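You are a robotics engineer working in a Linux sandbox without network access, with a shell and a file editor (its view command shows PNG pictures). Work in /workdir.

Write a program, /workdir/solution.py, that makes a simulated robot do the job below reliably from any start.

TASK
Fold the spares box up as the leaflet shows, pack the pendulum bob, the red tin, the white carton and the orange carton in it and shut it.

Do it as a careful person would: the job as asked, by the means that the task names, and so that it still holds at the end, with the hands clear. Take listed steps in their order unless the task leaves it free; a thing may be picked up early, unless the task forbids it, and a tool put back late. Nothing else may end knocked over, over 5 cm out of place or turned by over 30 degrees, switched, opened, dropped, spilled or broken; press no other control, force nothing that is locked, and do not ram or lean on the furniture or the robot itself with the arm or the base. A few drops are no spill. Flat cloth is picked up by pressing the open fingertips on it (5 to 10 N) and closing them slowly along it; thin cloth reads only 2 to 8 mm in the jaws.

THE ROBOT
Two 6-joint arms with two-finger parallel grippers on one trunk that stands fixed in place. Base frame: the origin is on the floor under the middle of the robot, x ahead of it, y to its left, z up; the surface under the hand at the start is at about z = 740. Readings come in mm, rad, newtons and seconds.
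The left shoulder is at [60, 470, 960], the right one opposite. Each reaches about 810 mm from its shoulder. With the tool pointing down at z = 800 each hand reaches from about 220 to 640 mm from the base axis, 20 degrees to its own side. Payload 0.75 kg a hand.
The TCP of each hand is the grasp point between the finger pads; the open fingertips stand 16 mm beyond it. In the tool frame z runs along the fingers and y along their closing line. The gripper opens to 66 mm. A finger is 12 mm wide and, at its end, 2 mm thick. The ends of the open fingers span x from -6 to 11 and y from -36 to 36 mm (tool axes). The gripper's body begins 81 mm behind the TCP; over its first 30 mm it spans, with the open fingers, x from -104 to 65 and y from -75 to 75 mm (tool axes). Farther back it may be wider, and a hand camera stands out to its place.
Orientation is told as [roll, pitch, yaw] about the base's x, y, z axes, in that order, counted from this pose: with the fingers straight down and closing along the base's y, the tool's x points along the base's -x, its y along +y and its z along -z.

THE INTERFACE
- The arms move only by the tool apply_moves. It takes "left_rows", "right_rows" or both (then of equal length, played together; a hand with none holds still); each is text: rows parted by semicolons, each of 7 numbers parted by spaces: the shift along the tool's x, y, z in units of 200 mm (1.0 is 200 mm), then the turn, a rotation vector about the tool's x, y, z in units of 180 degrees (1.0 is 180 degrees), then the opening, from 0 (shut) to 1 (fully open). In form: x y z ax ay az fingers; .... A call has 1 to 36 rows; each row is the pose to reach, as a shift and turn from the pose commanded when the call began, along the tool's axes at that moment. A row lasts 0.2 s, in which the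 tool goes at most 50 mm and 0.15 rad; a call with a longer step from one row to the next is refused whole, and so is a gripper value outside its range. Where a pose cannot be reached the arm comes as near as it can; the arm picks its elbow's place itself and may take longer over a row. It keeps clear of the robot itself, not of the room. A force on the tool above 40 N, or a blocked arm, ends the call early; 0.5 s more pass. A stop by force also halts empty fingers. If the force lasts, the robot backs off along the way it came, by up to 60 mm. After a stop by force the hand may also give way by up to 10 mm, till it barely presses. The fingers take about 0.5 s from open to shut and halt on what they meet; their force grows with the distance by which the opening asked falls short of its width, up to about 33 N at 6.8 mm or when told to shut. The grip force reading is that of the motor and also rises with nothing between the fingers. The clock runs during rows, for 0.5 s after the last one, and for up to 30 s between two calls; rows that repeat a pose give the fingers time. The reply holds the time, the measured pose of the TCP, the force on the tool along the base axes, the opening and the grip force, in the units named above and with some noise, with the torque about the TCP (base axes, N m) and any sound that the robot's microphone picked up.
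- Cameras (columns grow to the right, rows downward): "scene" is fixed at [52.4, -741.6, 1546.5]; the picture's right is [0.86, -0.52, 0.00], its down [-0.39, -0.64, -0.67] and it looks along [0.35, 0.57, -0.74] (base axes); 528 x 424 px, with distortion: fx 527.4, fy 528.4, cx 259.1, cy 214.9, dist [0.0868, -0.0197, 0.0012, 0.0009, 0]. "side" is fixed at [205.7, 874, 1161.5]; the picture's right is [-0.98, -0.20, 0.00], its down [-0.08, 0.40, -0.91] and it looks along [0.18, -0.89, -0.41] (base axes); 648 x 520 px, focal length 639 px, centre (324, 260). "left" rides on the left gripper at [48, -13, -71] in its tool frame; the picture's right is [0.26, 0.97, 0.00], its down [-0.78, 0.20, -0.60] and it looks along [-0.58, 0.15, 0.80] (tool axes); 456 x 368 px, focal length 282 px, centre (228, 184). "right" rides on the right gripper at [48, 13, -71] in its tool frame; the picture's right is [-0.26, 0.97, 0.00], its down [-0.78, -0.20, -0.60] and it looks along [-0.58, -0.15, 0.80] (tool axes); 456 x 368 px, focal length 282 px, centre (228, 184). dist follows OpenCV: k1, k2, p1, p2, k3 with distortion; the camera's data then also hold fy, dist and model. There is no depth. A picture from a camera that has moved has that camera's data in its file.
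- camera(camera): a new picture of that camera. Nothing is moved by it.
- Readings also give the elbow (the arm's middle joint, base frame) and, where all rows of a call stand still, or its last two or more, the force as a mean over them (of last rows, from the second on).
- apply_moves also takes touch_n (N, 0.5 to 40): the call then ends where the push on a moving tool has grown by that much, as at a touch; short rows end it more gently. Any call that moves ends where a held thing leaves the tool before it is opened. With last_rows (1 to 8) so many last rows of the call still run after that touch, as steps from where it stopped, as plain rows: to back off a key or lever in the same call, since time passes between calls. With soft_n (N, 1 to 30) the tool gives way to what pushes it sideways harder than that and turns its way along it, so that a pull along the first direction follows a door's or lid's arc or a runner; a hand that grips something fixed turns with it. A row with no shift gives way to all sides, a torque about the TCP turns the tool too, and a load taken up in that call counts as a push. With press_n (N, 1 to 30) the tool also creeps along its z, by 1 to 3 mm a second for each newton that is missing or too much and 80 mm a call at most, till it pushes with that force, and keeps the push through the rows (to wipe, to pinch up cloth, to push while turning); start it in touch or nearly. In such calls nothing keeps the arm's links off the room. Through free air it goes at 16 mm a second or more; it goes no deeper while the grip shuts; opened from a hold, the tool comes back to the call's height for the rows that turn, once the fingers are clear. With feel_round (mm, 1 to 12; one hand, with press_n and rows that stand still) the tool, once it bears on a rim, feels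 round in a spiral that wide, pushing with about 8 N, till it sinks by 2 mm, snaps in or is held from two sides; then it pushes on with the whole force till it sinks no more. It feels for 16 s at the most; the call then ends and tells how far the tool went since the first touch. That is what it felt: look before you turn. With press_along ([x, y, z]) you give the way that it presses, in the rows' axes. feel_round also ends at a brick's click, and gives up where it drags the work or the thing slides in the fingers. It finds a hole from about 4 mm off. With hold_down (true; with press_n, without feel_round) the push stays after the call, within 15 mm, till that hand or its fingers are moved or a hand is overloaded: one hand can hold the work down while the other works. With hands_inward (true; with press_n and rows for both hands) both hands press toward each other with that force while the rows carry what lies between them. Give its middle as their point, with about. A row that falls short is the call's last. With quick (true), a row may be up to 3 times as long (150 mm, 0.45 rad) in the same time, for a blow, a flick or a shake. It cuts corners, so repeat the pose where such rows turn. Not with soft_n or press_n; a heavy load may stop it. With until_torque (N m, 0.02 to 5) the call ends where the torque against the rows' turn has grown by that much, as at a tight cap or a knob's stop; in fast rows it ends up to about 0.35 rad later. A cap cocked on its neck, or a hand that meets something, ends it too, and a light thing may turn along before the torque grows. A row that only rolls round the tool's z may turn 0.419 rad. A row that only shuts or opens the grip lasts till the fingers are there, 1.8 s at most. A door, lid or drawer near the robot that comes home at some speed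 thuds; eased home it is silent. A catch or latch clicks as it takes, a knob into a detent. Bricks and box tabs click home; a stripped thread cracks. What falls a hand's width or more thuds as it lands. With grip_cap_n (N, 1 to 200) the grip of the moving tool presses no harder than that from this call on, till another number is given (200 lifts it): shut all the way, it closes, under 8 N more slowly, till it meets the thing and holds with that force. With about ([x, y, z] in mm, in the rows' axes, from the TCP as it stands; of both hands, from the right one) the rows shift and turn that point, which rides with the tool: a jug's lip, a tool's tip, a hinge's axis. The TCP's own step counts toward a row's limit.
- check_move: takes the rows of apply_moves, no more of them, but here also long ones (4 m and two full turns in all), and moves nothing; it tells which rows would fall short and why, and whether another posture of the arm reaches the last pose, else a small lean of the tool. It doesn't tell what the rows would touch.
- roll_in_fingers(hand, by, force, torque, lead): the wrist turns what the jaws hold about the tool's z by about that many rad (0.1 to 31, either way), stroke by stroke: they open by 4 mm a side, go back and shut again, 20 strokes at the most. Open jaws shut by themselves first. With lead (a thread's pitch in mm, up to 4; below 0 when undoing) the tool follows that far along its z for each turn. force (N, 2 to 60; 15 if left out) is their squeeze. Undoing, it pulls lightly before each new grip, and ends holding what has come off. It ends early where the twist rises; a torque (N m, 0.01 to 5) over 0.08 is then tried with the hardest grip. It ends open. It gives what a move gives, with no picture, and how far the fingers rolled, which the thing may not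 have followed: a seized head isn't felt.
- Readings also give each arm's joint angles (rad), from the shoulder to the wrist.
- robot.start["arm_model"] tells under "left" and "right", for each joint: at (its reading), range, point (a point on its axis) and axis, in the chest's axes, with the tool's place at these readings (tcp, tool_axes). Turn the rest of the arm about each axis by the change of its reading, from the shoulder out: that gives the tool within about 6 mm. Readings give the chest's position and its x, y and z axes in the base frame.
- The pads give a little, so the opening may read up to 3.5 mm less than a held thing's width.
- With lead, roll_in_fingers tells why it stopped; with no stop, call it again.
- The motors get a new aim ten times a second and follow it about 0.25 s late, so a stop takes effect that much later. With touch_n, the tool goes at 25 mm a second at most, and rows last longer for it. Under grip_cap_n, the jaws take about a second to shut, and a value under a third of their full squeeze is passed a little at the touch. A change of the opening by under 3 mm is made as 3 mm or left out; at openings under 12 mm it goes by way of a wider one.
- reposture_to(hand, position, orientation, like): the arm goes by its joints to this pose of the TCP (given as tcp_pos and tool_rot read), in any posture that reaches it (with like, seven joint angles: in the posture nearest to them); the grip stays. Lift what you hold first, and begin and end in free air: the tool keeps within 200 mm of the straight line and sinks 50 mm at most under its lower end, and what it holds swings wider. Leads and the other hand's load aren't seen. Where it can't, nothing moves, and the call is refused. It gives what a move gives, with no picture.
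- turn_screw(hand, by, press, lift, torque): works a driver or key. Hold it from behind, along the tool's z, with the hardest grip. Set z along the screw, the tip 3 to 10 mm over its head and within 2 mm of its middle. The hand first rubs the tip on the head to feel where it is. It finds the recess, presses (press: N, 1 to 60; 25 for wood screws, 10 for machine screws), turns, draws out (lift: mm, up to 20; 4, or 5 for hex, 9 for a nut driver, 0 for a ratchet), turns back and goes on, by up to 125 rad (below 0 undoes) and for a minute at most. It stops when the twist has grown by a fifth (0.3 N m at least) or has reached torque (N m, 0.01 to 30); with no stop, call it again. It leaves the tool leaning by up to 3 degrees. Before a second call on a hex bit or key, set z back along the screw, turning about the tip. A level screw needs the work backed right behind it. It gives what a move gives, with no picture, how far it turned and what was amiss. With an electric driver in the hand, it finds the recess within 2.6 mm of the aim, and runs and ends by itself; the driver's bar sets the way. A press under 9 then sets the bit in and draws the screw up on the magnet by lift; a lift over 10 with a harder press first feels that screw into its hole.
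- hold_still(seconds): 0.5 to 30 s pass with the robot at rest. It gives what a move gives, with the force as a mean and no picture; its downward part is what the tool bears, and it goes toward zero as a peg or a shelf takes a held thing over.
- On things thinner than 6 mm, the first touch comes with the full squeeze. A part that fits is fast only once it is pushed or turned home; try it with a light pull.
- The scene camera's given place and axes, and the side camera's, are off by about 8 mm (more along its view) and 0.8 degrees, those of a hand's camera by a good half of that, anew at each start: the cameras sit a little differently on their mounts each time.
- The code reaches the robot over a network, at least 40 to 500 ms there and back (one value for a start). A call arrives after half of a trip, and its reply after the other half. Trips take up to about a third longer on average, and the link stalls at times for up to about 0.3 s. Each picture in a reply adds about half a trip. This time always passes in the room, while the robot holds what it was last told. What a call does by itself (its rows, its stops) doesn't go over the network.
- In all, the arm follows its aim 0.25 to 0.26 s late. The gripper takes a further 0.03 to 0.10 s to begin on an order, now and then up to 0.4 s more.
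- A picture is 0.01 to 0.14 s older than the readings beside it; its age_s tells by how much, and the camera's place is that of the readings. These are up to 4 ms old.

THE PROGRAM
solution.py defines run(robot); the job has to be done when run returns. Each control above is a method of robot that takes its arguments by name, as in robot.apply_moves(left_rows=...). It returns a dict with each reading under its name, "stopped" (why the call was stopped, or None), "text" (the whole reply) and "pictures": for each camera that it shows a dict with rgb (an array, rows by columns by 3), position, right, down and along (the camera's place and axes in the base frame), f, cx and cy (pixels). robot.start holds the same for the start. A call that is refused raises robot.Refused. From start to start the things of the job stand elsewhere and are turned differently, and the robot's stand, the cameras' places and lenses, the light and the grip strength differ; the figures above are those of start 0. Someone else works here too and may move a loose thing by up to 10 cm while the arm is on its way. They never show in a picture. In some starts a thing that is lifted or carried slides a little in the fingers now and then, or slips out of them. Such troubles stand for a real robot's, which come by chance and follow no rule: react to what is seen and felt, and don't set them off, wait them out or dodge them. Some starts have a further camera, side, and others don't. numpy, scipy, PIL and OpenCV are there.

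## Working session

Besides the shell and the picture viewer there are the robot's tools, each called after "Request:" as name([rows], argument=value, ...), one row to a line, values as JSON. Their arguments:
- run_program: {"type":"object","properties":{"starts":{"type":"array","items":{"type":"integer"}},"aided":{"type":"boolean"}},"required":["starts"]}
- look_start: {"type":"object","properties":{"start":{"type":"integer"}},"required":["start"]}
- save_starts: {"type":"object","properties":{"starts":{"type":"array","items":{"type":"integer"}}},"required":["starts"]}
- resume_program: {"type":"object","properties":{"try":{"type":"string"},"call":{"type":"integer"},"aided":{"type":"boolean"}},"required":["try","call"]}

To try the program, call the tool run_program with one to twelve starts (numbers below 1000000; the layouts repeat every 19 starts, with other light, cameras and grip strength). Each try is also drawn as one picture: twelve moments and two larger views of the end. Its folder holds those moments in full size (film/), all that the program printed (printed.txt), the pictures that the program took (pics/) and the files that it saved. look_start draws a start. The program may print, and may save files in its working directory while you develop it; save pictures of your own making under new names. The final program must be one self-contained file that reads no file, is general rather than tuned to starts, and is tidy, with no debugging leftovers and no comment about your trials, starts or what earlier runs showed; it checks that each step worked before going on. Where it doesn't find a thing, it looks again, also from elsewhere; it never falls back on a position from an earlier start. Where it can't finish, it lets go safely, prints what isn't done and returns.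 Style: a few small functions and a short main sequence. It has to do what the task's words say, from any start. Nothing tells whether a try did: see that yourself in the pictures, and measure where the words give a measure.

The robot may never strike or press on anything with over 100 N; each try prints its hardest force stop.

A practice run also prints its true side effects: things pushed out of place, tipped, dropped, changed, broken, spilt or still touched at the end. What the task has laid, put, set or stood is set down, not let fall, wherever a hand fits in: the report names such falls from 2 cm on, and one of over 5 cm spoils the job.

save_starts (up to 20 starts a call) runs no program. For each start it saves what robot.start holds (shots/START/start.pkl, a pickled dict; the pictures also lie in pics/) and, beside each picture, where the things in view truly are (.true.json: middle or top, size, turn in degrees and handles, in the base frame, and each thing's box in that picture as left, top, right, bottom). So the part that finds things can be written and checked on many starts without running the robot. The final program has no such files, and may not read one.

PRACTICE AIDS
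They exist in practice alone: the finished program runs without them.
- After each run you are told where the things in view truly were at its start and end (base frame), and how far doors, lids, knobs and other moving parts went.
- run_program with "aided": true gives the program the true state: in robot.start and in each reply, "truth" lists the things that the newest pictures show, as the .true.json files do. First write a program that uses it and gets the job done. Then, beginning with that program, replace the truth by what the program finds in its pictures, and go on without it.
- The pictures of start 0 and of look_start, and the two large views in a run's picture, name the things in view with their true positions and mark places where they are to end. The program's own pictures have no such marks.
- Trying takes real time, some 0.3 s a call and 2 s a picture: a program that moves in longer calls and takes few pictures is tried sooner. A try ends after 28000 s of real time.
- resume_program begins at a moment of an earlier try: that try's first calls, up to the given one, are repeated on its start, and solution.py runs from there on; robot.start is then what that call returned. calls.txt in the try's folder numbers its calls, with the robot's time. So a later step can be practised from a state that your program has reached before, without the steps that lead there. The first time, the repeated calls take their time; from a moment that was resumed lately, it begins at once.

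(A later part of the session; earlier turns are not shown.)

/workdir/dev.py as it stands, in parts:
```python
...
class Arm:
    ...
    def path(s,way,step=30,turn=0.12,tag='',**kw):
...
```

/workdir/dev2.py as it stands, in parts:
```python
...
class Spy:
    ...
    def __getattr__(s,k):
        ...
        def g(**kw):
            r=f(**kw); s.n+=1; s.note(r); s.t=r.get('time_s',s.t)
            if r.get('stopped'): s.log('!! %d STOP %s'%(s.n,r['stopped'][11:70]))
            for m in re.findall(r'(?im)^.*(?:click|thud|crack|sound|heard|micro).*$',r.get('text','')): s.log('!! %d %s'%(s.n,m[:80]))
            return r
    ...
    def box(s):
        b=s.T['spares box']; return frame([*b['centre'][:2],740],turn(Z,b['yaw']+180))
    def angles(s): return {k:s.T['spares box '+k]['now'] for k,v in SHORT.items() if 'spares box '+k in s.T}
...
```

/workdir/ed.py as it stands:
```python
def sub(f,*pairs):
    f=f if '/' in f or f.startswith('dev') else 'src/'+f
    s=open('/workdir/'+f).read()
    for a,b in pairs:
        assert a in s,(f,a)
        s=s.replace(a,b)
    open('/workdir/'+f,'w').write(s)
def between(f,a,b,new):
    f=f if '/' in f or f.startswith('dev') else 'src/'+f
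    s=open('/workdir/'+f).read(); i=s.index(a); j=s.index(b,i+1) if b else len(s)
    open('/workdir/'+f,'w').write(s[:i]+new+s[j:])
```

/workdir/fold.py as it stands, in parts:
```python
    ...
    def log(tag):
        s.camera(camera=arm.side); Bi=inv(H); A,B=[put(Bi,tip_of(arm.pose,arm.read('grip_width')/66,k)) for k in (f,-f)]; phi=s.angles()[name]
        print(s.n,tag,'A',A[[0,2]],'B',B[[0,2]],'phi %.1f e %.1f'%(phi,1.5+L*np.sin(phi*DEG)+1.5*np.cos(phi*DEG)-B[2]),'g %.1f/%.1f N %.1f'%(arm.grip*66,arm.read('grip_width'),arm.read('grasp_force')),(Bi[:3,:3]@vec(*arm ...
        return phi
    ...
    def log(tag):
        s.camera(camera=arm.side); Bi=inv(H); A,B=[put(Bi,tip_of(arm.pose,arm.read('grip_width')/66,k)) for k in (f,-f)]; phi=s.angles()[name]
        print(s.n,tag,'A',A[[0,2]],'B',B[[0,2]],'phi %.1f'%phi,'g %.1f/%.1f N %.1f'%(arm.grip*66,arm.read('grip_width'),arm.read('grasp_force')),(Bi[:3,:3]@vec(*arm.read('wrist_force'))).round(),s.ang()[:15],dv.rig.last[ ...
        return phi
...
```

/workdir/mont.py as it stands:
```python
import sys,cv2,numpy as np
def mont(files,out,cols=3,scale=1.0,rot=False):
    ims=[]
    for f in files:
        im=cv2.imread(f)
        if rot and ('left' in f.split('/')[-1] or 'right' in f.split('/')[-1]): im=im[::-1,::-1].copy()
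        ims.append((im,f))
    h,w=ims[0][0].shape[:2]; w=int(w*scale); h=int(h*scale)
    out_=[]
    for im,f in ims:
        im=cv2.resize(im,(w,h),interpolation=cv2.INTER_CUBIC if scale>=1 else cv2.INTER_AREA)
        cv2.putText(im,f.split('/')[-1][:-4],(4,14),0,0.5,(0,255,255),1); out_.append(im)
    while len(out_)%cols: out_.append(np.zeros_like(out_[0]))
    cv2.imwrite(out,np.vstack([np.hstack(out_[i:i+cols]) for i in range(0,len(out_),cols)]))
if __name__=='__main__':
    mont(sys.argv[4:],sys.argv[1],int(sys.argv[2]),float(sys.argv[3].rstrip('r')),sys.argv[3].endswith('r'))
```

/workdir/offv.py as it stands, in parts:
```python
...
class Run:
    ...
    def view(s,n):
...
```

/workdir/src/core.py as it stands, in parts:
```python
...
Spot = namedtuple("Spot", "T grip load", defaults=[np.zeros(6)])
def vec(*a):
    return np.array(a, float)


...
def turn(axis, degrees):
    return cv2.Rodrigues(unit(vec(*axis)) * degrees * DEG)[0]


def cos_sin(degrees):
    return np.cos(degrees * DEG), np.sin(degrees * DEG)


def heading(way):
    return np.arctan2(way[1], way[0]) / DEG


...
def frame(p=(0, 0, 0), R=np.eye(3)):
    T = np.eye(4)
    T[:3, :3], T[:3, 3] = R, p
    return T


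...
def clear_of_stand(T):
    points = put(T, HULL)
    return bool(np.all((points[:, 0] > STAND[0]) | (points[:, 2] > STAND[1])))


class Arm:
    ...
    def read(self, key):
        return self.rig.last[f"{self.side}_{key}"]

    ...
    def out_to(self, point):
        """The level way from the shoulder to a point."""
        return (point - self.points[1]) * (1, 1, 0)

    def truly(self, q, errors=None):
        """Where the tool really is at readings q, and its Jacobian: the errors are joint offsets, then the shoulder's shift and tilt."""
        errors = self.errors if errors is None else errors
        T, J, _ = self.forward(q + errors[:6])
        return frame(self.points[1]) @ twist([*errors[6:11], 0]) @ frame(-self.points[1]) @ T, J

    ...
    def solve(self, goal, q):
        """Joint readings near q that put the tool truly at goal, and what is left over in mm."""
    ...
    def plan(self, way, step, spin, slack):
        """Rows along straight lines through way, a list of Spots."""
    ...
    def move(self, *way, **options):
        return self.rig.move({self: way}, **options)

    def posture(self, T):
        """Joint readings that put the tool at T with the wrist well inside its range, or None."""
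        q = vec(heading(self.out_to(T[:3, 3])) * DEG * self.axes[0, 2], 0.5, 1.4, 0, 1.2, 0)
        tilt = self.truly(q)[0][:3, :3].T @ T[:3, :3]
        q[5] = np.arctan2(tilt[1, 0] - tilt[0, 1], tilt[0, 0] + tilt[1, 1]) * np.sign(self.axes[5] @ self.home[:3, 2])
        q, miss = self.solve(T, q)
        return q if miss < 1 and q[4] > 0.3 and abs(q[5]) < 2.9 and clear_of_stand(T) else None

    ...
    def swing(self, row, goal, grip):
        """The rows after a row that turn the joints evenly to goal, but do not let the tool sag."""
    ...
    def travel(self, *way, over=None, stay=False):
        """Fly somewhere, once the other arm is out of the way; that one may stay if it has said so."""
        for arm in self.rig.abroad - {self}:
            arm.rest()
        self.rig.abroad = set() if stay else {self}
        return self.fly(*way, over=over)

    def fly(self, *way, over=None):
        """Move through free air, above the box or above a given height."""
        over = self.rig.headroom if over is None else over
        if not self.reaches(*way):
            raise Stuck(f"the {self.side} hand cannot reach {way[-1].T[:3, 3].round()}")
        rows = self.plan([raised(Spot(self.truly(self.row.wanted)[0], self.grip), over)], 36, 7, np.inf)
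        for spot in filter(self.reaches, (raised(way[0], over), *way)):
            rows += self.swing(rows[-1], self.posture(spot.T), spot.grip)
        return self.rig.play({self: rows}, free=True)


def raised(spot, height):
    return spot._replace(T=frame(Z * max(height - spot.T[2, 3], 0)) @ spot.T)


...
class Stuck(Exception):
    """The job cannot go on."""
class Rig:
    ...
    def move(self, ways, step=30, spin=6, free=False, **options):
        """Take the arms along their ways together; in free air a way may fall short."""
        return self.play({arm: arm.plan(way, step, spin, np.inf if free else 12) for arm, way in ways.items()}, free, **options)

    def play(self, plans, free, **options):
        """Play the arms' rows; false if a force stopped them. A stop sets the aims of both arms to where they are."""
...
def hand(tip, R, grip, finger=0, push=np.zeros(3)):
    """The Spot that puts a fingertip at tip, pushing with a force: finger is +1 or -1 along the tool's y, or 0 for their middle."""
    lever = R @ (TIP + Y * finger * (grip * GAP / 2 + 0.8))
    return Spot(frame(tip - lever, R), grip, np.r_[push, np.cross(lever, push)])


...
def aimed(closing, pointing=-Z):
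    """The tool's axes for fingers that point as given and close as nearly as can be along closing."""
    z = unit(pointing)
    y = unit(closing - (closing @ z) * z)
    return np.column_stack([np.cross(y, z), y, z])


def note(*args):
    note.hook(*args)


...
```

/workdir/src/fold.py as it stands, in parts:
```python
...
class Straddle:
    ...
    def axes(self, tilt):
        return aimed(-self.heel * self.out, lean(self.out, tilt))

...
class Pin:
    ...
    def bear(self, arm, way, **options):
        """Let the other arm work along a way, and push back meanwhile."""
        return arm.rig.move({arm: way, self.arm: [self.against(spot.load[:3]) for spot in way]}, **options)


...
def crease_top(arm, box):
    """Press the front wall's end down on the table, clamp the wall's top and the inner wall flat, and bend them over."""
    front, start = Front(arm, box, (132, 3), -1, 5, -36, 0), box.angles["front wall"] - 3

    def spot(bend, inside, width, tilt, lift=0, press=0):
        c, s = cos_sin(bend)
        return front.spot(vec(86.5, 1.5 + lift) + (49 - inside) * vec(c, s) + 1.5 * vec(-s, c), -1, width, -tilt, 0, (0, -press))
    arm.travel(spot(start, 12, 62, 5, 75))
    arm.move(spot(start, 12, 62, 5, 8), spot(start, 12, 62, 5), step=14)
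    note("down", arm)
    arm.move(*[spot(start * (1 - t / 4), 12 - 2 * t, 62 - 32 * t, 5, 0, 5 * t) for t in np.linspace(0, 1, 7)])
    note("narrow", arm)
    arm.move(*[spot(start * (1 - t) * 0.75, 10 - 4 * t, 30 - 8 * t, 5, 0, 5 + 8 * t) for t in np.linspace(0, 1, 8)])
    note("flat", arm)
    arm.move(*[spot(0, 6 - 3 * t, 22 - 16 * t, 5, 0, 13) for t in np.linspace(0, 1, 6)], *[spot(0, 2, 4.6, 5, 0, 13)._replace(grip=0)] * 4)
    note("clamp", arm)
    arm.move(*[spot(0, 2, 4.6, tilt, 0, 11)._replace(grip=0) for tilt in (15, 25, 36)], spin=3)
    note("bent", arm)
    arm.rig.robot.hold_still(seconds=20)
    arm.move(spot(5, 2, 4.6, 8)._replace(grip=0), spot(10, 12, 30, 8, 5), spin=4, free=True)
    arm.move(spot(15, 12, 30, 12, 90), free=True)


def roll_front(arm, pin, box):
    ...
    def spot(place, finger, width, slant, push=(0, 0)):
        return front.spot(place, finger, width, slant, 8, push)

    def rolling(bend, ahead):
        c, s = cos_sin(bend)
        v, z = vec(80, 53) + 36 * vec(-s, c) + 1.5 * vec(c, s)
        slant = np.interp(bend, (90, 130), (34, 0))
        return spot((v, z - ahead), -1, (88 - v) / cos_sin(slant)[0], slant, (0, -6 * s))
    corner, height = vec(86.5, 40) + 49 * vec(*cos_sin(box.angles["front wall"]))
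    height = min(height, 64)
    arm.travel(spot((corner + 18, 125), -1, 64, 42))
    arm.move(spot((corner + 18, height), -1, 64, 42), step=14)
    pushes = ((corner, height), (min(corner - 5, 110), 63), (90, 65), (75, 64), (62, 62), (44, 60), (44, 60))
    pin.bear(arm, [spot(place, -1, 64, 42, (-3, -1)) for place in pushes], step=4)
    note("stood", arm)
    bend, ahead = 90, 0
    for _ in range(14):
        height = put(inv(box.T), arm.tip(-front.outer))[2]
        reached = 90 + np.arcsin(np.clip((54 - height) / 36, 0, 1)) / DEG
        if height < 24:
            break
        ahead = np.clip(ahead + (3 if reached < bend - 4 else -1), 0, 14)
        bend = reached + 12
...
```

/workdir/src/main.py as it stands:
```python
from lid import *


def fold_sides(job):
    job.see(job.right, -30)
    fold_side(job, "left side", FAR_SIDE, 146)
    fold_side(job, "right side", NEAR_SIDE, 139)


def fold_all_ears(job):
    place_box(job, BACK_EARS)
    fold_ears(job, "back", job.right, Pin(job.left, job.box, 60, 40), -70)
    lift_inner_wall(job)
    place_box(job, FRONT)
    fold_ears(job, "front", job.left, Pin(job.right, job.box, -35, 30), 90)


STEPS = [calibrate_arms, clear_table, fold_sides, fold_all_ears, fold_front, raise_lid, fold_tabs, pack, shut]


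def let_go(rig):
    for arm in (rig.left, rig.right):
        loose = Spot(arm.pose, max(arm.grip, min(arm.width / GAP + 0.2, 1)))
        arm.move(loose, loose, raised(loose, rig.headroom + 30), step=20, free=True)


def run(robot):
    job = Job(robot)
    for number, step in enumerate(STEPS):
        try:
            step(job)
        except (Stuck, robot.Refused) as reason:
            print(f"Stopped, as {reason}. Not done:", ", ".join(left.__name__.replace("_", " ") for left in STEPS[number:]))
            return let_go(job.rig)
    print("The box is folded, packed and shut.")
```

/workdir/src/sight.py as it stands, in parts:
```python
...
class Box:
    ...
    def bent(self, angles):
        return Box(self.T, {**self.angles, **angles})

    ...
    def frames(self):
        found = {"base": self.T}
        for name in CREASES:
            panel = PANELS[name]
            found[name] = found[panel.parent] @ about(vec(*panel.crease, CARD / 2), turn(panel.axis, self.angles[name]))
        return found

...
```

Request:
resume_program(try="091_start10", call=454, aided=true)

```text
start 10: the program ran to its end; ended at 1472 s after 165 calls; force stops 1, the hardest at 40 N; side effects: none; picture: runs/092_start10/film.png
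truly, at the start (base frame, mm): spares box middle [401.0, -394.0, 741.0], turned 145.0 degrees; pendulum bob middle [571.0, -166.0, 749.0], turned 122.0 degrees; spares box inside top [400.0, -395.0, 743.0], turned 145.0 degrees; red tin middle [492.0, -25.0, 749.0], turned 122.0 degrees; white carton middle [353.0, 233.0, 749.0], turned 93.0 degrees; orange carton middle [323.0, 72.0, 750.0], turned -86.0 degrees; spares box back wall middle [337.0, -485.0, 741.0], turned to -0.0 degrees (shut 90.0, open 0.0); spares box right side middle [311.0, -330.0, 741.0], turned to 0.0 degrees (shut 90.0, open 0.0); spares box left side middle [492.0, -458.0, 741.0], turned to 0.0 degrees (shut 90.0, open 0.0); spares box right back ear middle [247.0, -420.0, 741.0], turned to 0.0 degrees (shut 90.0, open 0.0); spares box front wall middle [466.0, -303.0, 741.0], turned to -0.0 degrees (shut 90.0, open 0.0); spares box left back ear middle [428.0, -548.0, 741.0], turned to 0.0 degrees (shut 90.0, open 0.0); pendulum spider middle [452.0, 180.0, 765.0], turned -92.0 degrees; spares box wall top middle [482.0, -280.0, 741.0], turned to -0.0 degrees (shut 90.0, open 0.0); spares box right front ear middle [376.0, -238.0, 741.0], turned to -0.0 degrees (shut 90.0, open 0.0); spares box left front ear middle [557.0, -366.0, 741.0], turned to -0.0 degrees (shut 90.0, open 0.0)
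truly, at the end (base frame, mm): spares box middle [362.0, -96.0, 741.0], turned 180.0 degrees; pendulum bob middle [329.0, 490.0, 749.0], turned -153.0 degrees; spares box inside top [362.0, -98.0, 743.0], turned 180.0 degrees; red tin middle [401.0, 311.0, 749.0], turned 147.0 degrees; white carton middle [326.0, 270.0, 749.0], turned 94.0 degrees; orange carton middle [305.0, 393.0, 750.0], turned -27.0 degrees; spares box left front ear middle [425.0, -8.0, 770.0], turned to 79.0 degrees (shut 90.0, open 0.0); spares box left side middle [453.0, -97.0, 766.0], turned to 80.4 degrees (shut 90.0, open 0.0); spares box inner wall middle [363.0, 14.0, 799.0], turned to 57.8 degrees (shut 90.0, open 0.0); spares box wall top middle [363.0, 28.0, 777.0], turned to 29.6 degrees (shut 90.0, open 0.0); spares box front wall middle [363.0, 9.0, 758.0], turned to 41.6 degrees (shut 90.0, open 0.0); spares box left back ear middle [426.0, -186.0, 770.0], turned to 78.1 degrees (shut 90.0, open 0.0); spares box right front ear middle [301.0, -7.0, 771.0], turned to 78.8 degrees (shut 90.0, open 0.0); spares box right side middle [272.0, -96.0, 766.0], turned to 80.2 degrees (shut 90.0, open 0.0); spares box back wall middle [362.0, -208.0, 742.0], turned to 0.0 degrees (shut 90.0, open 0.0); spares box right back ear middle [298.0, -185.0, 770.0], turned to 77.3 degrees (shut 90.0, open 0.0)
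truly, parts that move: spares box back wall turns from 90 (shut) to 0 (open) degrees: -0 at the start, -0.3 to 0.6 on the way, 0 at the end; spares box right side turns from 90 (shut) to 0 (open) degrees: 0 at the start, 0 to 138.8 on the way, 80.2 at the end; spares box left side turns from 90 (shut) to 0 (open) degrees: 0 at the start, 0 to 142.9 on the way, 80.4 at the end; spares box right back ear turns from 90 (shut) to 0 (open) degrees: 0 at the start, -8.9 to 151.2 on the way, 77.3 at the end; spares box front wall turns from 90 (shut) to 0 (open) degrees: -0 at the start, -0.2 to 90.6 on the way, 41.6 at the end; spares box left back ear turns from 90 (shut) to 0 (open) degrees: 0 at the start, -18.9 to 153.4 on the way, 78.1 at the end; spares box wall top turns from 90 (shut) to 0 (open) degrees: -0 at the start, -0.2 to 97.7 on the way, 29.6 at the end; spares box right front ear turns from 90 (shut) to 0 (open) degrees: -0 at the start, -8.9 to 151.3 on the way, 78.8 at the end
```

```bash
cd /workdir; cat > c.sh <<'EOF'
#!/bin/bash
# compact filter for logs
sed -E 's/  +/ /g; s/\[ /[/g; s/ \]/]/g; s/; the comman.*//; s/\(the read.*//; s/\. / /g; s/\.\]/]/g' | cut -c1-${1:-175}
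EOF
chmod +x c.sh; cat runs/092*/log.txt | awk '!/ roll /|| (n++%3==0)' | ./c.sh | head -48
```

```text
461 see [-2.3 0.1 -0] n315 m0.0% box 371 -106 -3 | I~12(+4) RS=80 LS=86 RF=79 LF=79
465 scoop [-4 177.1 4.2] [-4.7 145.3 21.5] [6 -1 -3] g 34.6 1.5 box 371 -106 -3 | F=2 T=2 I=16 RS=80 LS=86 RF=79 LF=79
468 up [-1.9 74.6 84.1] [-6.8 43 100.5] [-9 13 3] g 34.4 0.9 box 371 -106 -3 | F=91 T=6 I=21 RS=78 LS=81 RF=91 LF=91
476 see [-0.5 0.4 0.4] n401 m0.1% box 371 -106 -3 | F=44(+4) T=1 I=15(-6) RS=78 LS=81 RF=79 LF=79
481 see [-0.5 -0.1 -0] n192 m0.1% box 371 -106 -3 | F=44(+4) T=1 I=15(-6) RS=78 LS=81(-3) RF=79 LF=79
484 down [0 172.2 34.2] [0.1 111.3 29.2] [0 0 5] g 59.5 0.0 box 371 -106 -3 | F=42 T=1 I=15 RS=78 LS=81 RF=79 LF=79
486 narrow [-1.6 150.4 25.7] [-1.4 119.7 22.9] [10 19 1] g 29.2 1.3 box 372 -107 -3 | F=28 T=12 I=31 RS=78 LS=81 RF=79 LF=79
488 flat [-1.9 151 6] [-1.9 127 4] [-11 -17 18] g 22.5 5.9 box 372 -106 -3 | T=36 I=42 RS=78 LS=81 RF=79 LF=79
490 clamp [-0.6 142.5 5.5] [-0.6 135.9 4.8] [3 6 12] g 5.0 23.7 box 372 -105 -3 | T=51 I=45 RS=78 LS=81 RF=78 LF=79
492 bent [-0.4 138.2 8.7] [-0.4 133.8 5.5] [3 5 10] g 3.8 23.7 box 372 -105 -3 | T=92 I=37 RS=78 LS=81 RF=78 LF=79
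499 see [-1.6 0 0.1] n273 m0.1% box 372 -111 -3 | F=12 T=57(-8) I=22(+9) RS=78 LS=81 RF=78 LF=78
508 see [-2.1 -1.1 0.4] n286 m0.0% box 370 -102 -3 | F~14 T~57(-7) I~22(+9) RS=78 LS=81 RF=78 LF=78
514 see [-2.2 1.9 0.4] n524 m0.1% box 370 -102 -3 | F=14(+4) T=57(-10) I~22(+8) RS=78 LS=81 RF=78 LF=78
518 trued [112.1 39.6 41.2] [110.9 38.5 41.2] [19 -17 -4] g 0.0 17.8 box 370 -102 -3 | F=5 T=57 I=22 RS=78 LS=91 RF=78 LF=78
524 see [-0.9 0.4 0.7] n442 m0.0% box 370 -102 -3 | F=13(+4) T=57(-11) I~22(+7) RS=78 LS=86 RF=78 LF=78
528 trued [-101.7 43.4 29.2] [-103.1 42.7 29.2] [-14 20 2] g 0.0 19.0 box 370 -102 -3 | F=12 T=57 I=22 RS=90 LS=86 RF=78 LF=78
534 see [-1.4 0.9 0.6] n470 m0.0% box 370 -102 -3 | F=13(+4) T=57(-11) I~22(+8) RS=83 LS=86 RF=78 LF=78
538 stood [5.8 95.8 17.1] [0 47 60.3] [-10 16 6] g 63.8 2.8 box 370 -102 -3 | F=61 T=57 I=22 RS=79 LS=80 RF=82 LF=83
540 roll [3.4 99.6 19.9] [1.9 53.3 38.8] [-7 12 2] g 48.4 14.7 box 370 -101 -3 | F=60 T=63 I=37 RS=78 LS=80 RF=87 LF=85
546 roll [-0.1 99.3 23.3] [0 50.5 23.5] [4 -8 10] g 47.2 21.3 box 367 -99 -1 | F=76 T=60 I=47 RS=86 LS=86 RF=110 LF=106
548 squeeze [-0.7 103 20.4] [-0.6 54.8 21.2] [7 -14 4] g 46.6 20.5 box 367 -99 -1 | F=70 T=64 I=52 RS=89 LS=89 RF=98 LF=95
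550 release [-0.5 100.5 21.1] [-0.3 52 21.2] [-13 20 12] g 46.9 19.9 box 367 -99 -1 | F=74 T=61 I=50 RS=87 LS=87 RF=91 LF=88
557 see [-0.7 1.5 0.1] n617 m0.0% box 367 -100 -1 | F=36 T=58 I=26 RS=83 LS=85 RF=79 LF=80
564 see [-2.6 1.5 0.2] n599 m0.1% box 368 -100 -1 | F=36 T=58 I=26 RS=83 LS=85 RF=79 LF=80(+3)
568 stood [5.6 91.9 16.9] [-0.4 43.8 59.1] [-6 10 6] g 62.7 1.8 box 368 -100 -2 | F=67 T=61 I=29 RS=83 LS=84 RF=86 LF=86
574 squeeze [-0.8 94.5 15.9] [-0.8 53.5 16.9] [13 -26 0] g 39.4 19.2 box 364 -96 -1 | F=81 T=24 I=101 RS=88 LS=88 RF=89 LF=89
576 release [-1.6 96 13.3] [-1.4 54.8 13.2] [-4 7 5] g 39.6 6.8 box 364 -96 -1 | F=81 T=36 I=93 RS=89 LS=89 RF=89 LF=89
583 see [-1.9 1.1 1] n586 m0.1% box 364 -96 -1 | F=42 T=37(+4) I=58(-9) RS=83 LS=85 RF=79 LF=82
590 see [-1.8 1 1] n519 m0.1% box 364 -96 -1 | F=42 T=37 I=58(-7) RS=83 LS=85 RF=79 LF=81
594 stood [5 93.9 14.7] [-1.1 44.5 58.1] [-7 14 6] g 64.5 1.2 box 364 -96 -1 | F=55 T=48 I=58 RS=81 LS=82 RF=81 LF=82
596 roll [2.7 96.4 19.4] [0.9 51.9 37.4] [-8 12 3] g 46.4 9.0 box 364 -97 -1 | F=61 T=28 I=79 RS=81 LS=81 RF=83 LF=83
600 squeeze [1.1 99.3 19.2] [0.7 56.9 19.9] [9 -15 6] g 40.8 19.7 box 363 -96 0 | F=71 T=15 I=90 RS=81 LS=81 RF=85 LF=85
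602 release [0.9 98.2 19.9] [0.5 55.7 20] [-11 18 14] g 40.9 14.8 box 363 -97 0 | F=72 T=15 I=89 RS=81 LS=81 RF=87 LF=87
609 see [-2.1 2.4 0.1] n567 m0.1% box 363 -97 0 | F=42 T=30(+17) I=58(-20) RS=80 LS=80 RF=79 LF=79(+3)
616 see [-2.9 4.5 0.6] n414 m0.5% box 364 -96 0 | F=42(+3) T=30(+16) I=58(-19) RS=80 LS=80 RF=79 LF=79(+3)
!! 617 STOP row 10 (left hand): the force on the tool passed its limit 
STUCK in fold_front 619 the left hand cannot reach [482 -50 784]
```

```bash
cd /workdir; ls runs/092*/film | xargs; tail -6 runs/092*/calls.txt | xargs; python3 mont.py v/a.png 2 0.9 $(ls runs/092*/film/* | tail -2)
```

```text
00_0s.png 01_50s.png 02_99s.png 03_171s.png 04_246s.png 05_344s.png 06_482s.png 07_665s.png 08_900s.png 09_1110s.png 10_1297s.png 11_1472s.png
614 1458.4 s camera 615 1461.9 s apply_moves 616 1462.1 s camera 617 1465.7 s apply_moves 618 1467.9 s apply_moves 619 1472.3 s apply_moves
```

View /workdir/v/a.png

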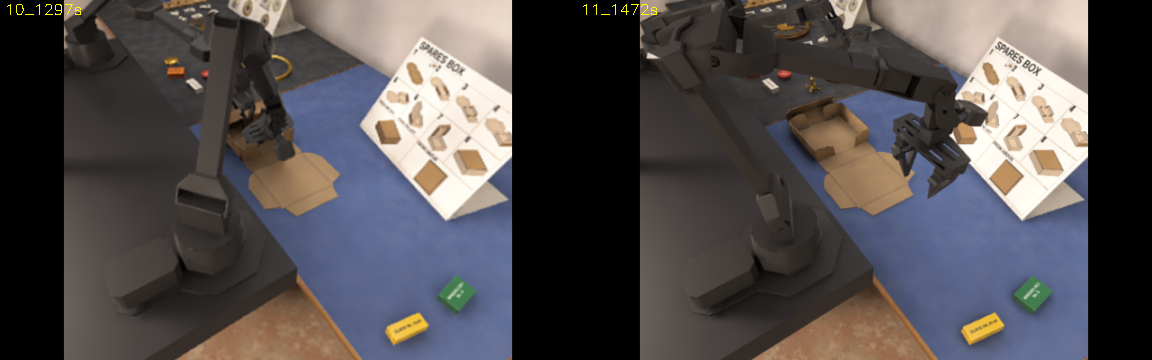

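```bash
cd /workdir; python3 - <<'EOF'
from ed import *
between('fold.py','    corner, height = vec(86.5, 40)','    note("stood", arm)','''
    def standing(bend, push=0, back=0, lift=0):
        c, s = cos_sin(bend)
        corner = vec(86.5 + back, 1.5 + lift) + 49 * vec(c, s) + 1.5 * vec(s, -c)
        return spot(np.maximum(corner - 10 * vec(*cos_sin(max(bend, 48))), 2), 1, 64, 42, (-push, 0))
    start = max(box.angles["front wall"] - 6, 8)
    arm.travel(standing(start, 0, 24, 90))
    arm.move(standing(start, 0, 24), standing(start, 0, 8), step=14)
    pin.bear(arm, [standing(bend, min(bend - start, 12) / 2) for bend in np.linspace(start, 91, 26)])
    pin.bear(arm, [spot((53, 73), -1, 47, 42, (-5, 0)), spot((48, 62), -1, 50, 38, (-5, -1))], step=4)
''')
sub('fold.py',('''spot((v, z - ahead), -1, (88 - v) / cos_sin(slant)[0], slant, (0, -6 * s))

    def standing''','''spot((v, z - ahead), -1, (88 - v) / cos_sin(slant)[0], slant, (0, -6 * s))

    def standing'''),('for tilt in (15, 25, 36)]','for tilt in (15, 28, 40)]'),('(132, 3), -1, 5, -36, 0)','(132, 3), -1, 5, -40, 0)'))
sub('core.py',('''        rows = self.plan([raised(Spot(self.truly(self.row.wanted)[0], self.grip), over)], 36, 7, np.inf)
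        for spot in filter(self.reaches, (raised(way[0], over), *way)):
            rows += self.swing(rows[-1], self.posture(spot.T), spot.grip)
        return self.rig.play({self: rows}, free=True)
''','''        for _ in range(2):
            rows = self.plan([raised(Spot(self.truly(self.row.wanted)[0], self.grip), over)], 36, 7, np.inf)
            for spot in filter(self.reaches, (raised(way[0], over), *way)):
                rows += self.swing(rows[-1], self.posture(spot.T), spot.grip)
            if self.rig.play({self: rows}, free=True):
                return
        raise Stuck(f"the {self.side} arm is blocked")
'''),('        return self.fly(*way, over=over)','        self.fly(*way, over=over)'))
sub('dev2.py',("s.log('!! %d STOP %s'%(s.n,r['stopped'][11:70]))","""s.log('!! %d STOP %s'%(s.n,r['stopped'][11:70].split(';')[0]),*([] if 'held' in r['stopped'] else [(vec(*r[k+'_tcp_pos']).round(),vec(*r[k+'_wrist_force']).round(),r[k+'_joint angles'][4:]) for k in ('left','right') if k in r['stopped']]))"""))
EOF
sed -n '/^def roll_front/,/stood/p' src/fold.py
```

```text
def roll_front(arm, pin, box):
    """Stand the front wall up, roll the inner wall over the ears with the inner finger and squeeze it home."""
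    front = Front(arm, box, (88, 85), 1, 36, 28, 8)

    def spot(place, finger, width, slant, push=(0, 0)):
        return front.spot(place, finger, width, slant, 8, push)

    def rolling(bend, ahead):
        c, s = cos_sin(bend)
        v, z = vec(80, 53) + 36 * vec(-s, c) + 1.5 * vec(c, s)
        slant = np.interp(bend, (90, 130), (34, 0))
        return spot((v, z - ahead), -1, (88 - v) / cos_sin(slant)[0], slant, (0, -6 * s))

    def standing(bend, push=0, back=0, lift=0):
        c, s = cos_sin(bend)
        corner = vec(86.5 + back, 1.5 + lift) + 49 * vec(c, s) + 1.5 * vec(s, -c)
        return spot(np.maximum(corner - 10 * vec(*cos_sin(max(bend, 48))), 2), 1, 64, 42, (-push, 0))
    start = max(box.angles["front wall"] - 6, 8)
    arm.travel(standing(start, 0, 24, 90))
    arm.move(standing(start, 0, 24), standing(start, 0, 8), step=14)
    pin.bear(arm, [standing(bend, min(bend - start, 12) / 2) for bend in np.linspace(start, 91, 26)])
    pin.bear(arm, [spot((53, 73), -1, 47, 42, (-5, 0)), spot((48, 62), -1, 50, 38, (-5, -1))], step=4)
    note("stood", arm)
```

Request:
resume_program(try="091_start10", call=454, aided=true)

```text
start 10: the program ran to its end; ended at 1568 s after 201 calls; force stops 1, the hardest at 40 N; side effects: none; picture: runs/093_start10/film.png
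truly, at the start (base frame, mm): spares box middle [401.0, -394.0, 741.0], turned 145.0 degrees; pendulum bob middle [571.0, -166.0, 749.0], turned 122.0 degrees; spares box inside top [400.0, -395.0, 743.0], turned 145.0 degrees; red tin middle [492.0, -25.0, 749.0], turned 122.0 degrees; white carton middle [353.0, 233.0, 749.0], turned 93.0 degrees; orange carton middle [323.0, 72.0, 750.0], turned -86.0 degrees; spares box back wall middle [337.0, -485.0, 741.0], turned to -0.0 degrees (shut 90.0, open 0.0); spares box right side middle [311.0, -330.0, 741.0], turned to 0.0 degrees (shut 90.0, open 0.0); spares box left side middle [492.0, -458.0, 741.0], turned to 0.0 degrees (shut 90.0, open 0.0); spares box right back ear middle [247.0, -420.0, 741.0], turned to 0.0 degrees (shut 90.0, open 0.0); spares box front wall middle [466.0, -303.0, 741.0], turned to -0.0 degrees (shut 90.0, open 0.0); spares box left back ear middle [428.0, -548.0, 741.0], turned to 0.0 degrees (shut 90.0, open 0.0); pendulum spider middle [452.0, 180.0, 765.0], turned -92.0 degrees; spares box wall top middle [482.0, -280.0, 741.0], turned to -0.0 degrees (shut 90.0, open 0.0); spares box right front ear middle [376.0, -238.0, 741.0], turned to -0.0 degrees (shut 90.0, open 0.0); spares box left front ear middle [557.0, -366.0, 741.0], turned to -0.0 degrees (shut 90.0, open 0.0)
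truly, at the end (base frame, mm): spares box middle [367.0, -51.0, 741.0], turned 176.0 degrees; spares box inside top [367.0, -53.0, 743.0], turned 176.0 degrees; red tin middle [401.0, 311.0, 749.0], turned 147.0 degrees; white carton middle [326.0, 270.0, 749.0], turned 94.0 degrees; spares box lid flap middle [349.0, -327.0, 872.0], turned to -6.3 degrees (shut 90.0, open 0.0); spares box right lid wing middle [253.0, -243.0, 813.0], turned to 0.5 degrees (shut 90.0, open 0.0); spares box lid middle [354.0, -247.0, 811.0], turned to 16.2 degrees (shut 90.0, open 0.0); spares box left lid wing middle [437.0, -243.0, 828.0], turned to 88.1 degrees (shut 90.0, open 0.0); spares box right back ear middle [301.0, -135.0, 767.0], turned to 80.5 degrees (shut 90.0, open 0.0); spares box back wall middle [360.0, -160.0, 751.0], turned to 22.1 degrees (shut 90.0, open 0.0); hour two tile middle [510.0, 420.0, 745.0], turned -95.0 degrees; spares box left back ear middle [421.0, -142.0, 766.0], turned to 80.5 degrees (shut 90.0, open 0.0); hour one tile middle [510.0, 505.0, 745.0], turned -71.0 degrees; pendulum spider middle [452.0, 180.0, 765.0], turned -92.0 degrees; spares box right side middle [280.0, -46.0, 766.0], turned to 88.9 degrees (shut 90.0, open 0.0); hour nine tile middle [595.0, 420.0, 745.0], turned -76.0 degrees
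truly, parts that move: spares box back wall turns from 90 (shut) to 0 (open) degrees: -0 at the start, -0.3 to 25.2 on the way, 22.1 at the end; spares box right side turns from 90 (shut) to 0 (open) degrees: 0 at the start, 0 to 90.5 on the way, 88.9 at the end; spares box left side turns from 90 (shut) to 0 (open) degrees: 0 at the start, 0 to 90 on the way, 88.9 at the end; spares box right back ear turns from 90 (shut) to 0 (open) degrees: 0 at the start, 0 to 80.5 on the way, 80.5 at the end; spares box front wall turns from 90 (shut) to 0 (open) degrees: -0 at the start, -0 to 92.5 on the way, 89.5 at the end; spares box left back ear turns from 90 (shut) to 0 (open) degrees: 0 at the start, 0 to 83.6 on the way, 80.5 at the end; spares box wall top turns from 90 (shut) to 0 (open) degrees: -0 at the start, -0.1 to 107 on the way, 82 at the end; spares box right front ear turns from 90 (shut) to 0 (open) degrees: -0 at the start, -0 to 106.6 on the way, 89.6 at the end
```

```bash
cd /workdir; cat runs/093*/log.txt | sed -n '/bent/,$p' | grep -v trued | ./c.sh | head -60
```

```text
492 bent [0.8 136.8 7.7] [0.8 133.1 4.7] [2 0 9] g 3.1 24.1 box 372 -105 -3 | T=106 I=26 RS=78 LS=81 RF=78 LF=79
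499 see [-1.2 0.7 -0.1] n258 m0.1% box 371 -108 -3 | F=13 T=63(+3) I=17(-6) RS=78 LS=81 RF=78 LF=78
505 see [-2.3 3.3 0.4] n565 m0.2% box 372 -108 -3 | F=13(+3) T=63(+3) I~17(-4) RS=78 LS=81 RF=78 LF=78(+3)
515 see [-1.8 2.5 0.3] n624 m0.1% box 372 -107 -3 | F=13(+4) T=63 I~17(-3) RS=83 LS=81 RF=78 LF=78(+4)
520 stood [2.4 82.9 36.2] [-2.1 42.9 67.9] [-12 17 9] g 49.6 0.9 box 373 -108 -4 | F=92 T=52 I=20 RS=81 LS=81 RF=104 LF=104
522 roll [2.7 85.7 39.1] [-0.7 42 58.5] [-14 18 18] g 46.4 0.0 box 373 -108 -4 | F=92 T=42 I=48 RS=81 LS=81 RF=103 LF=103
524 roll [3.6 84.7 37.3] [-0.1 41 56.9] [-11 17 20] g 46.4 0.0 box 373 -108 -4 | F=92 T=44 I=48 RS=82 LS=82 RF=104 LF=104
526 roll [4.6 83.5 36.3] [1 39.6 56.3] [-8 11 21] g 46.8 0.2 box 373 -108 -4 | F=92 T=46 I=48 RS=83 LS=83 RF=104 LF=104
528 roll [4.7 83.8 34.1] [0.9 39.6 54.2] [-10 16 23] g 47.1 0.8 box 373 -109 -4 | F=92 T=48 I=49 RS=84 LS=84 RF=103 LF=103
530 roll [5.6 83.3 32.1] [1.8 38.6 52.6] [-8 10 22] g 47.7 3.0 box 373 -109 -4 | F=91 T=49 I=50 RS=84 LS=84 RF=103 LF=103
532 roll [5 83.6 29.8] [1.4 40.2 47.4] [-13 19 21] g 45.4 4.3 box 373 -109 -4 | F=91 T=46 I=61 RS=86 LS=86 RF=101 LF=101
534 roll [1.1 88.7 16] [-0.2 47.3 26.6] [-9 12 5] g 41.2 0.7 box 374 -109 -4 | F=88 T=89 I=49 RS=89 LS=90 RF=89 LF=89
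536 roll [0.4 84.7 14.5] [0.4 59.5 14.6] [-13 21 8] g 23.6 9.8 box 374 -109 -4 | F=89 T=97 I=63 RS=90 LS=90 RF=90 LF=90
538 squeeze [0 84.5 14.5] [-0.1 65.1 14.9] [14 -24 0] g 17.8 20.0 box 374 -109 -4 | F=89 T=80 I=86 RS=89 LS=90 RF=90 LF=90
540 release [-1.2 94.8 12.7] [-1.6 54.3 13] [-12 17 4] g 38.9 0.3 box 374 -109 -4 | F=88 T=80 I=74 RS=89 LS=90 RF=90 LF=90
547 see [-1.8 -0.6 0.9] n641 m0.0% box 373 -108 -4 | F=52 T=63(-25) I=46(+15) RS=83 LS=85 RF=82(-4) LF=84
554 see [-1.9 1.2 0.7] n547 m0.1% box 374 -108 -4 | F=52 T=63(-25) I=46(+16) RS=83 LS=85 RF=82(-4) LF=84
559 stood [1.8 85.5 35.3] [-2.7 45.8 66.4] [-10 14 6] g 49.0 1.0 box 375 -109 -4 | F=91 T=53 I=41 RS=84 LS=84 RF=96 LF=96
561 roll [1.6 92.2 25.1] [-0.9 48.5 43.7] [-8 12 4] g 46.0 0.5 box 375 -109 -4 | F=86 T=56 I=62 RS=85 LS=85 RF=89 LF=89
563 roll [-0.1 89.8 29.7] [-1.2 48.4 36.5] [-10 15 6] g 40.4 0.3 box 375 -109 -4 | F=87 T=58 I=70 RS=85 LS=86 RF=89 LF=89
565 roll [-1.5 88.6 28.1] [-1.6 54.1 27.7] [-13 20 4] g 32.9 1.6 box 375 -109 -4 | F=87 T=71 I=71 RS=87 LS=87 RF=89 LF=89
567 roll [0.2 87.6 20.6] [0.2 61.6 20.4] [14 -21 -2] g 24.4 1.4 box 375 -109 -4 | F=88 T=88 I=69 RS=89 LS=89 RF=90 LF=90
569 squeeze [0.6 87.1 16.5] [0.5 72 16.8] [9 -15 1] g 13.5 23.4 box 375 -109 -4 | F=89 T=73 I=100 RS=88 LS=89 RF=90 LF=90
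571 release [1.1 99.5 11.3] [1.1 59.4 11.4] [-10 15 3] g 38.5 0.1 box 375 -109 -4 | F=89 T=72 I=100 RS=88 LS=89 RF=90 LF=90
578 see [-2.1 0.8 0.1] n670 m0.3% box 375 -109 -4 | F=53 T=59(-22) I=56(+6) RS=86 LS=86(-4) RF=85(-7) LF=85
588 see [-2.5 -1 0.8] n454 m0.1% box 368 -98 -4 | F~52(+3) T~59(-21) I=55(+8) RS=86 LS=86 RF=84(-6) LF~84
594 see [-2.3 0.1 0.6] n653 m0.1% box 368 -98 -4 | F=52 T=59(-21) I=55(+8) RS=86 LS=86 RF=84(-6) LF=84
599 stood [6.7 85.2 34.1] [2.4 44.8 65.7] [-5 12 9] g 49.9 2.0 box 370 -100 -5 | F=91 T=55 I=52 RS=85 LS=85 RF=95 LF=95
601 roll [2.8 92.2 24.1] [0.2 47.3 43.2] [-7 10 5] g 47.2 0.4 box 370 -100 -5 | F=84 T=54 I=66 RS=86 LS=86 RF=89 LF=89
603 roll [-0.7 89.6 25.7] [-1.6 49.1 31.5] [-10 13 5] g 39.4 0.4 box 370 -100 -5 | F=86 T=64 I=69 RS=87 LS=87 RF=89 LF=89
605 roll [0 88.8 24.4] [0.1 58 24.1] [-12 17 6] g 29.2 0.5 box 370 -100 -5 | F=88 T=73 I=76 RS=88 LS=88 RF=89 LF=89
607 roll [2.7 87.6 18.4] [2.7 66.5 18.3] [11 -16 -3] g 19.5 1.3 box 371 -100 -5 | F=89 T=84 I=81 RS=89 LS=89 RF=90 LF=90
609 squeeze [3.6 85.9 18.9] [3.5 74.4 19.1] [6 -11 5] g 9.9 23.0 box 371 -100 -5 | F=90 T=69 I=109 RS=88 LS=88 RF=90 LF=90
611 release [1.5 99.4 9.7] [1.5 59.3 9.4] [-12 17 4] g 38.5 0.0 box 371 -100 -5 | F=90 T=80 I=99 RS=89 LS=89 RF=90 LF=90
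!! 612 heard: click, click
618 see [-2.5 0.8 0.5] n634 m0.1% box 371 -100 -5 | F=90 T=80 I=99 RS=89 LS=89(-3) RF=90(-6) LF=90(-4)
== fold_front done at call 618, 1439 s, real 240 s cpu 10
622 hold [-1.1 84 9.1] [-1.2 74 9.2] [-4 -10 5] g 8.4 24.2 box 370 -103 -5 | F=90 RB=77 LB=78
!! 623 STOP row 24 (right hand): the force on the tool passed its limit (array([376., -193., 944]), array([-6., -3., 3]), [2.159, 1.283, -1.246])
624 tipped [-1 -67 210.6] [-0.4 -68 192.2] [-5 -4 3] g 16.9 23.7 box 365 -189 -5 t70 | F=90 RB=80 LB=81 B=25
631 see [-1.9 0.7 0.4] n475 m0.1% box 375 -101 -4 | F~90 RB=79(-4) LB=79(-3) B=20(+4) LID=15(-7)
== raise_lid done at call 631, 1479 s, real 264 s cpu 11
635 hold [1.1 90.2 10] [1.1 80.4 10] [-4 8 5] g 8.2 24.1 box 376 -99 -4 | B=20 LID~15
640 see [-2.5 -0.8 0.3] n331 m0.1% box 367 -53 -4 | B~20(+3) LID~15(-3)
643 grip [112.8 -236.6 96.5] [112.8 -238.6 93.6] [-2 -1 3] g 1.9 23.7 box 367 -53 -4 | B~20 LID=16
645 twisted [54.4 -192.4 144.4] [56.3 -187.5 147.2] [13 5 -4] g 4.3 24.2 box 367 -52 -4 t2 | B~20 LID=29 LW=150 FL=-18
653 see [-3.3 -0.5 0.9] n323 m0.2% box 367 -51 -4 | B=22 LID~16(-3) LW~88 FL=-6(+6)
STUCK in fold_tabs 655 the right hand cannot reach [210 -330 878]
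```

```bash
cd /workdir; cat > /tmp/t.py <<'EOF'
import sys; sys.path.insert(0,'/workdir')
from offv import *
R=Run('093_start10'); v=R.view(R.ns[-1]); job=R.job; arm=job.right
def why(T):
    q = vec(heading(arm.out_to(T[:3, 3])) * DEG * arm.axes[0, 2], 0.5, 1.4, 0, 1.2, 0)
    tilt = arm.truly(q)[0][:3, :3].T @ T[:3, :3]
    q[5] = np.arctan2(tilt[1, 0] - tilt[0, 1], tilt[0, 0] + tilt[1, 1]) * np.sign(arm.axes[5] @ arm.home[:3, 2])
    q, miss = arm.solve(T, q)
    return 'm' if miss>1 else 's' if q[4]<0.3 else 't' if abs(q[5])>2.9 else 'S' if not clear_of_stand(T) else '.'
for place in ((368,-55),(380,-55),(380,-20)):
 for name,(point,slant0,goal,rise) in TABS.items():
  box=Box(frame((*place,740),turn(Z,-4)),{'back wall':22,'lid':14}); start=0
  print(place,name,end=': ')
  for slant in slant0+vec(-10,0,10,20):
   for flip in (1,-1):
    def spot(bend, width, back=0, lift=0):
        up = rise * max(bend, 0) / goal
        T = box.bent({name: bend, "back wall": box.angles["back wall"] + up, "lid": box.angles["lid"] + 0.7 * up}).frames()[name]
        pointing = T[:3, :3] @ turn(Z, slant) @ Y
        return hand(put(T, (*point, CARD / 2)) - back * pointing + Z * lift, aimed(flip * T[:3, 2], pointing), width / GAP)
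    print('%d/%d'%(slant,flip),why(spot(0,40,50,40).T)+why(spot(0,40,50).T)+'|'+''.join(why(spot(b,0).T) for b in np.linspace(0,goal,7)),end='  ')
  print()
EOF
python3 /tmp/t.py
```

```text
(368, -55) left lid wing: 5/1 ..|.......  5/-1 mm|mm.....  15/1 ..|.......  15/-1 mm|m......  25/1 ..|.......  25/-1 mm|m......  35/1 ..|......s  35/-1 mm|m.....s  
(368, -55) right lid wing: -30/1 mm|mss...m  -30/-1 mm|mss....  -20/1 .m|S.....m  -20/-1 mm|mm.....  -10/1 ..|......m  -10/-1 mm|mmm....  0/1 ..|.....mm  0/-1 mm|mmm....  
(368, -55) lid flap: -35/1 ..|.s.....  -35/-1 mm|mm.....  -25/1 ..|.......  -25/-1 mm|mm.....  -15/1 ..|.......  -15/-1 mm|mm.....  -5/1 ..|.......  -5/-1 mm|mm.....  
(380, -55) left lid wing: 5/1 ..|.......  5/-1 mm|mm.....  15/1 ..|.......  15/-1 mm|m......  25/1 ..|.......  25/-1 mm|m......  35/1 ..|......s  35/-1 mm|m.....s  
(380, -55) right lid wing: -30/1 mm|sss...m  -30/-1 mm|mss....  -20/1 ..|......m  -20/-1 mm|mm.....  -10/1 ..|......m  -10/-1 mm|mmm....  0/1 ..|.....mm  0/-1 mm|mmm....  
(380, -55) lid flap: -35/1 ..|.s.....  -35/-1 mm|mm.....  -25/1 ..|.......  -25/-1 mm|mm.....  -15/1 ..|.......  -15/-1 mm|mm.....  -5/1 ..|.......  -5/-1 mm|mm.....  
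(380, -20) left lid wing: 5/1 ..|.......  5/-1 mm|mm.....  15/1 ..|.......  15/-1 mm|mm.....  25/1 ..|.......  25/-1 mm|m......  35/1 ..|.......  35/-1 mm|m......  
(380, -20) right lid wing: -30/1 mm|sss...m  -30/-1 mm|sss....  -20/1 ..|......m  -20/-1 mm|mm.....  -10/1 ..|.....mm  -10/-1 mm|mmt....  0/1 ..|.....mm  0/-1 mm|mmm....  
(380, -20) lid flap: -35/1 ..|.s.....  -35/-1 mm|ms.....  -25/1 ..|.s.....  -25/-1 mm|mm.....  -15/1 ..|.......  -15/-1 mm|mm.....  -5/1 ..|.......  -5/-1 mm|mm.....  
```

```bash
cd /workdir; cat > /tmp/t.py <<'EOF'
import sys; sys.path.insert(0,'/workdir')
from offv import *
R=Run('093_start10'); v=R.view(R.ns[-1]); job=R.job; arm=job.right
print(arm.limits.T)
name='right lid wing'; point,slant0,goal,rise=TABS[name]
for place,skew,B,L in (((368,-55),-4,22,14),((380,-55),-4,22,14),((380,-55),0,22,14),((380,-55),-4,28,16),((380,-20),-4,22,14),((380,-80),-4,22,14)):
  box=Box(frame((*place,740),turn(Z,skew)),{'back wall':B,'lid':L}); flip=1
  print(place,skew,B,L)
  for slant in (-30,-20,-10):
   for rise in (-8,0,10):
    def spot(bend, width, back=0, lift=0):
        up = rise * max(bend, 0) / goal
        T = box.bent({name: bend, "back wall": box.angles["back wall"] + up, "lid": box.angles["lid"] + 0.7 * up}).frames()[name]
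        pointing = T[:3, :3] @ turn(Z, slant) @ Y
        return hand(put(T, (*point, CARD / 2)) - back * pointing + Z * lift, aimed(flip * T[:3, 2], pointing), width / GAP)
    way=[spot(0,40,30,30),spot(0,40,30)]+[spot(b,0) for b in np.linspace(0,goal,24)]
    q=arm.posture(way[0].T)
    if q is None: print('   %d/%d none'%(slant,rise),end=''); continue
    Q=[];M=[]
    for s in way: q,m=arm.solve(s.T,q); Q.append(q); M.append(m)
    Q=np.array(Q); print('   %d/%d miss %.0f q5min %.2f S%d end'%(slant,rise,max(M),Q[:,4].min(),sum(not clear_of_stand(s.T) for s in way)),np.round(Q[-1,3:],1),end='')
   print()
EOF
python3 /tmp/t.py
```

```text
[[-3.1 -1.8  0.  -3.1 -1.8 -3.1]
 [ 3.1  1.2  3.1  3.1  2.2  3.1]]
(368, -55) -4 22 14
   -30/-8 none   -30/0 none   -30/10 none
   -20/-8 miss 0 q5min 0.53 S4 end [1.1 1.2 1.8]   -20/0 miss 0 q5min 0.41 S4 end [1.  1.1 2.2]   -20/10 miss 0 q5min 0.30 S3 end [0.8 1.1 2.8]
   -10/-8 miss 0 q5min 0.79 S2 end [1.3 1.2 1.6]   -10/0 miss 0 q5min 0.69 S1 end [1.2 1.  2. ]   -10/10 miss 0 q5min 0.58 S1 end [0.9 0.9 2.7]
(380, -55) -4 22 14
   -30/-8 none   -30/0 none   -30/10 none
   -20/-8 miss 0 q5min 0.55 S3 end [1.1 1.3 1.8]   -20/0 miss 0 q5min 0.43 S3 end [1.  1.1 2.2]   -20/10 miss 0 q5min 0.33 S2 end [0.8 1.1 2.8]
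   -10/-8 miss 0 q5min 0.80 S1 end [1.3 1.2 1.6]   -10/0 miss 0 q5min 0.70 S0 end [1.2 1.  2. ]   -10/10 miss 0 q5min 0.59 S0 end [0.9 0.9 2.7]
(380, -55) 0 22 14
   -30/-8 miss 0 q5min 0.36 S3 end [0.9 1.4 2. ]   -30/0 miss 0 q5min 0.25 S3 end [0.8 1.3 2.3]   -30/10 miss 0 q5min 0.16 S2 end [0.7 1.4 2.8]
   -20/-8 miss 0 q5min 0.63 S0 end [1.1 1.3 1.9]   -20/0 miss 0 q5min 0.54 S0 end [0.9 1.2 2.2]   -20/10 miss 0 q5min 0.44 S0 end [0.7 1.2 2.7]
   -10/-8 miss 0 q5min 0.85 S0 end [1.2 1.2 1.7]   -10/0 miss 0 q5min 0.78 S0 end [1.1 1.1 2.1]   -10/10 miss 0 q5min 0.68 S0 end [0.8 1.  2.6]
(380, -55) -4 28 16
   -30/-8 none   -30/0 none   -30/10 none
   -20/-8 miss 0 q5min 0.30 S0 end [1.1 1.2 2. ]   -20/0 miss 0 q5min 0.24 S0 end [0.9 1.1 2.5]   -20/10 miss 1 q5min 0.20 S0 end [0.6 1.1 3. ]
   -10/-8 miss 0 q5min 0.58 S0 end [1.3 1.1 1.9]   -10/0 miss 0 q5min 0.53 S0 end [1.1 1.  2.3]   -10/10 miss 0 q5min 0.48 S0 end [0.7 0.9 3. ]
(380, -20) -4 22 14
   -30/-8 none   -30/0 none   -30/10 none
   -20/-8 miss 0 q5min 0.45 S3 end [1.2 1.2 1.8]   -20/0 miss 0 q5min 0.33 S3 end [1.1 1.1 2.2]   -20/10 miss 0 q5min 0.23 S2 end [0.8 1.1 2.8]
   -10/-8 miss 0 q5min 0.72 S1 end [1.4 1.2 1.6]   -10/0 miss 0 q5min 0.61 S0 end [1.3 1.  2.1]   -10/10 miss 0 q5min 0.49 S0 end [0.9 0.9 2.8]
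(380, -80) -4 22 14
   -30/-8 none   -30/0 none   -30/10 none
   -20/-8 miss 0 q5min 0.62 S3 end [1.1 1.3 1.8]   -20/0 miss 0 q5min 0.52 S3 end [1.  1.2 2.2]   -20/10 miss 0 q5min 0.42 S2 end [0.7 1.1 2.7]
   -10/-8 miss 0 q5min 0.85 S1 end [1.2 1.2 1.6]   -10/0 miss 0 q5min 0.77 S0 end [1.1 1.1 2. ]   -10/10 miss 0 q5min 0.67 S0 end [0.8 1.  2.6]
```

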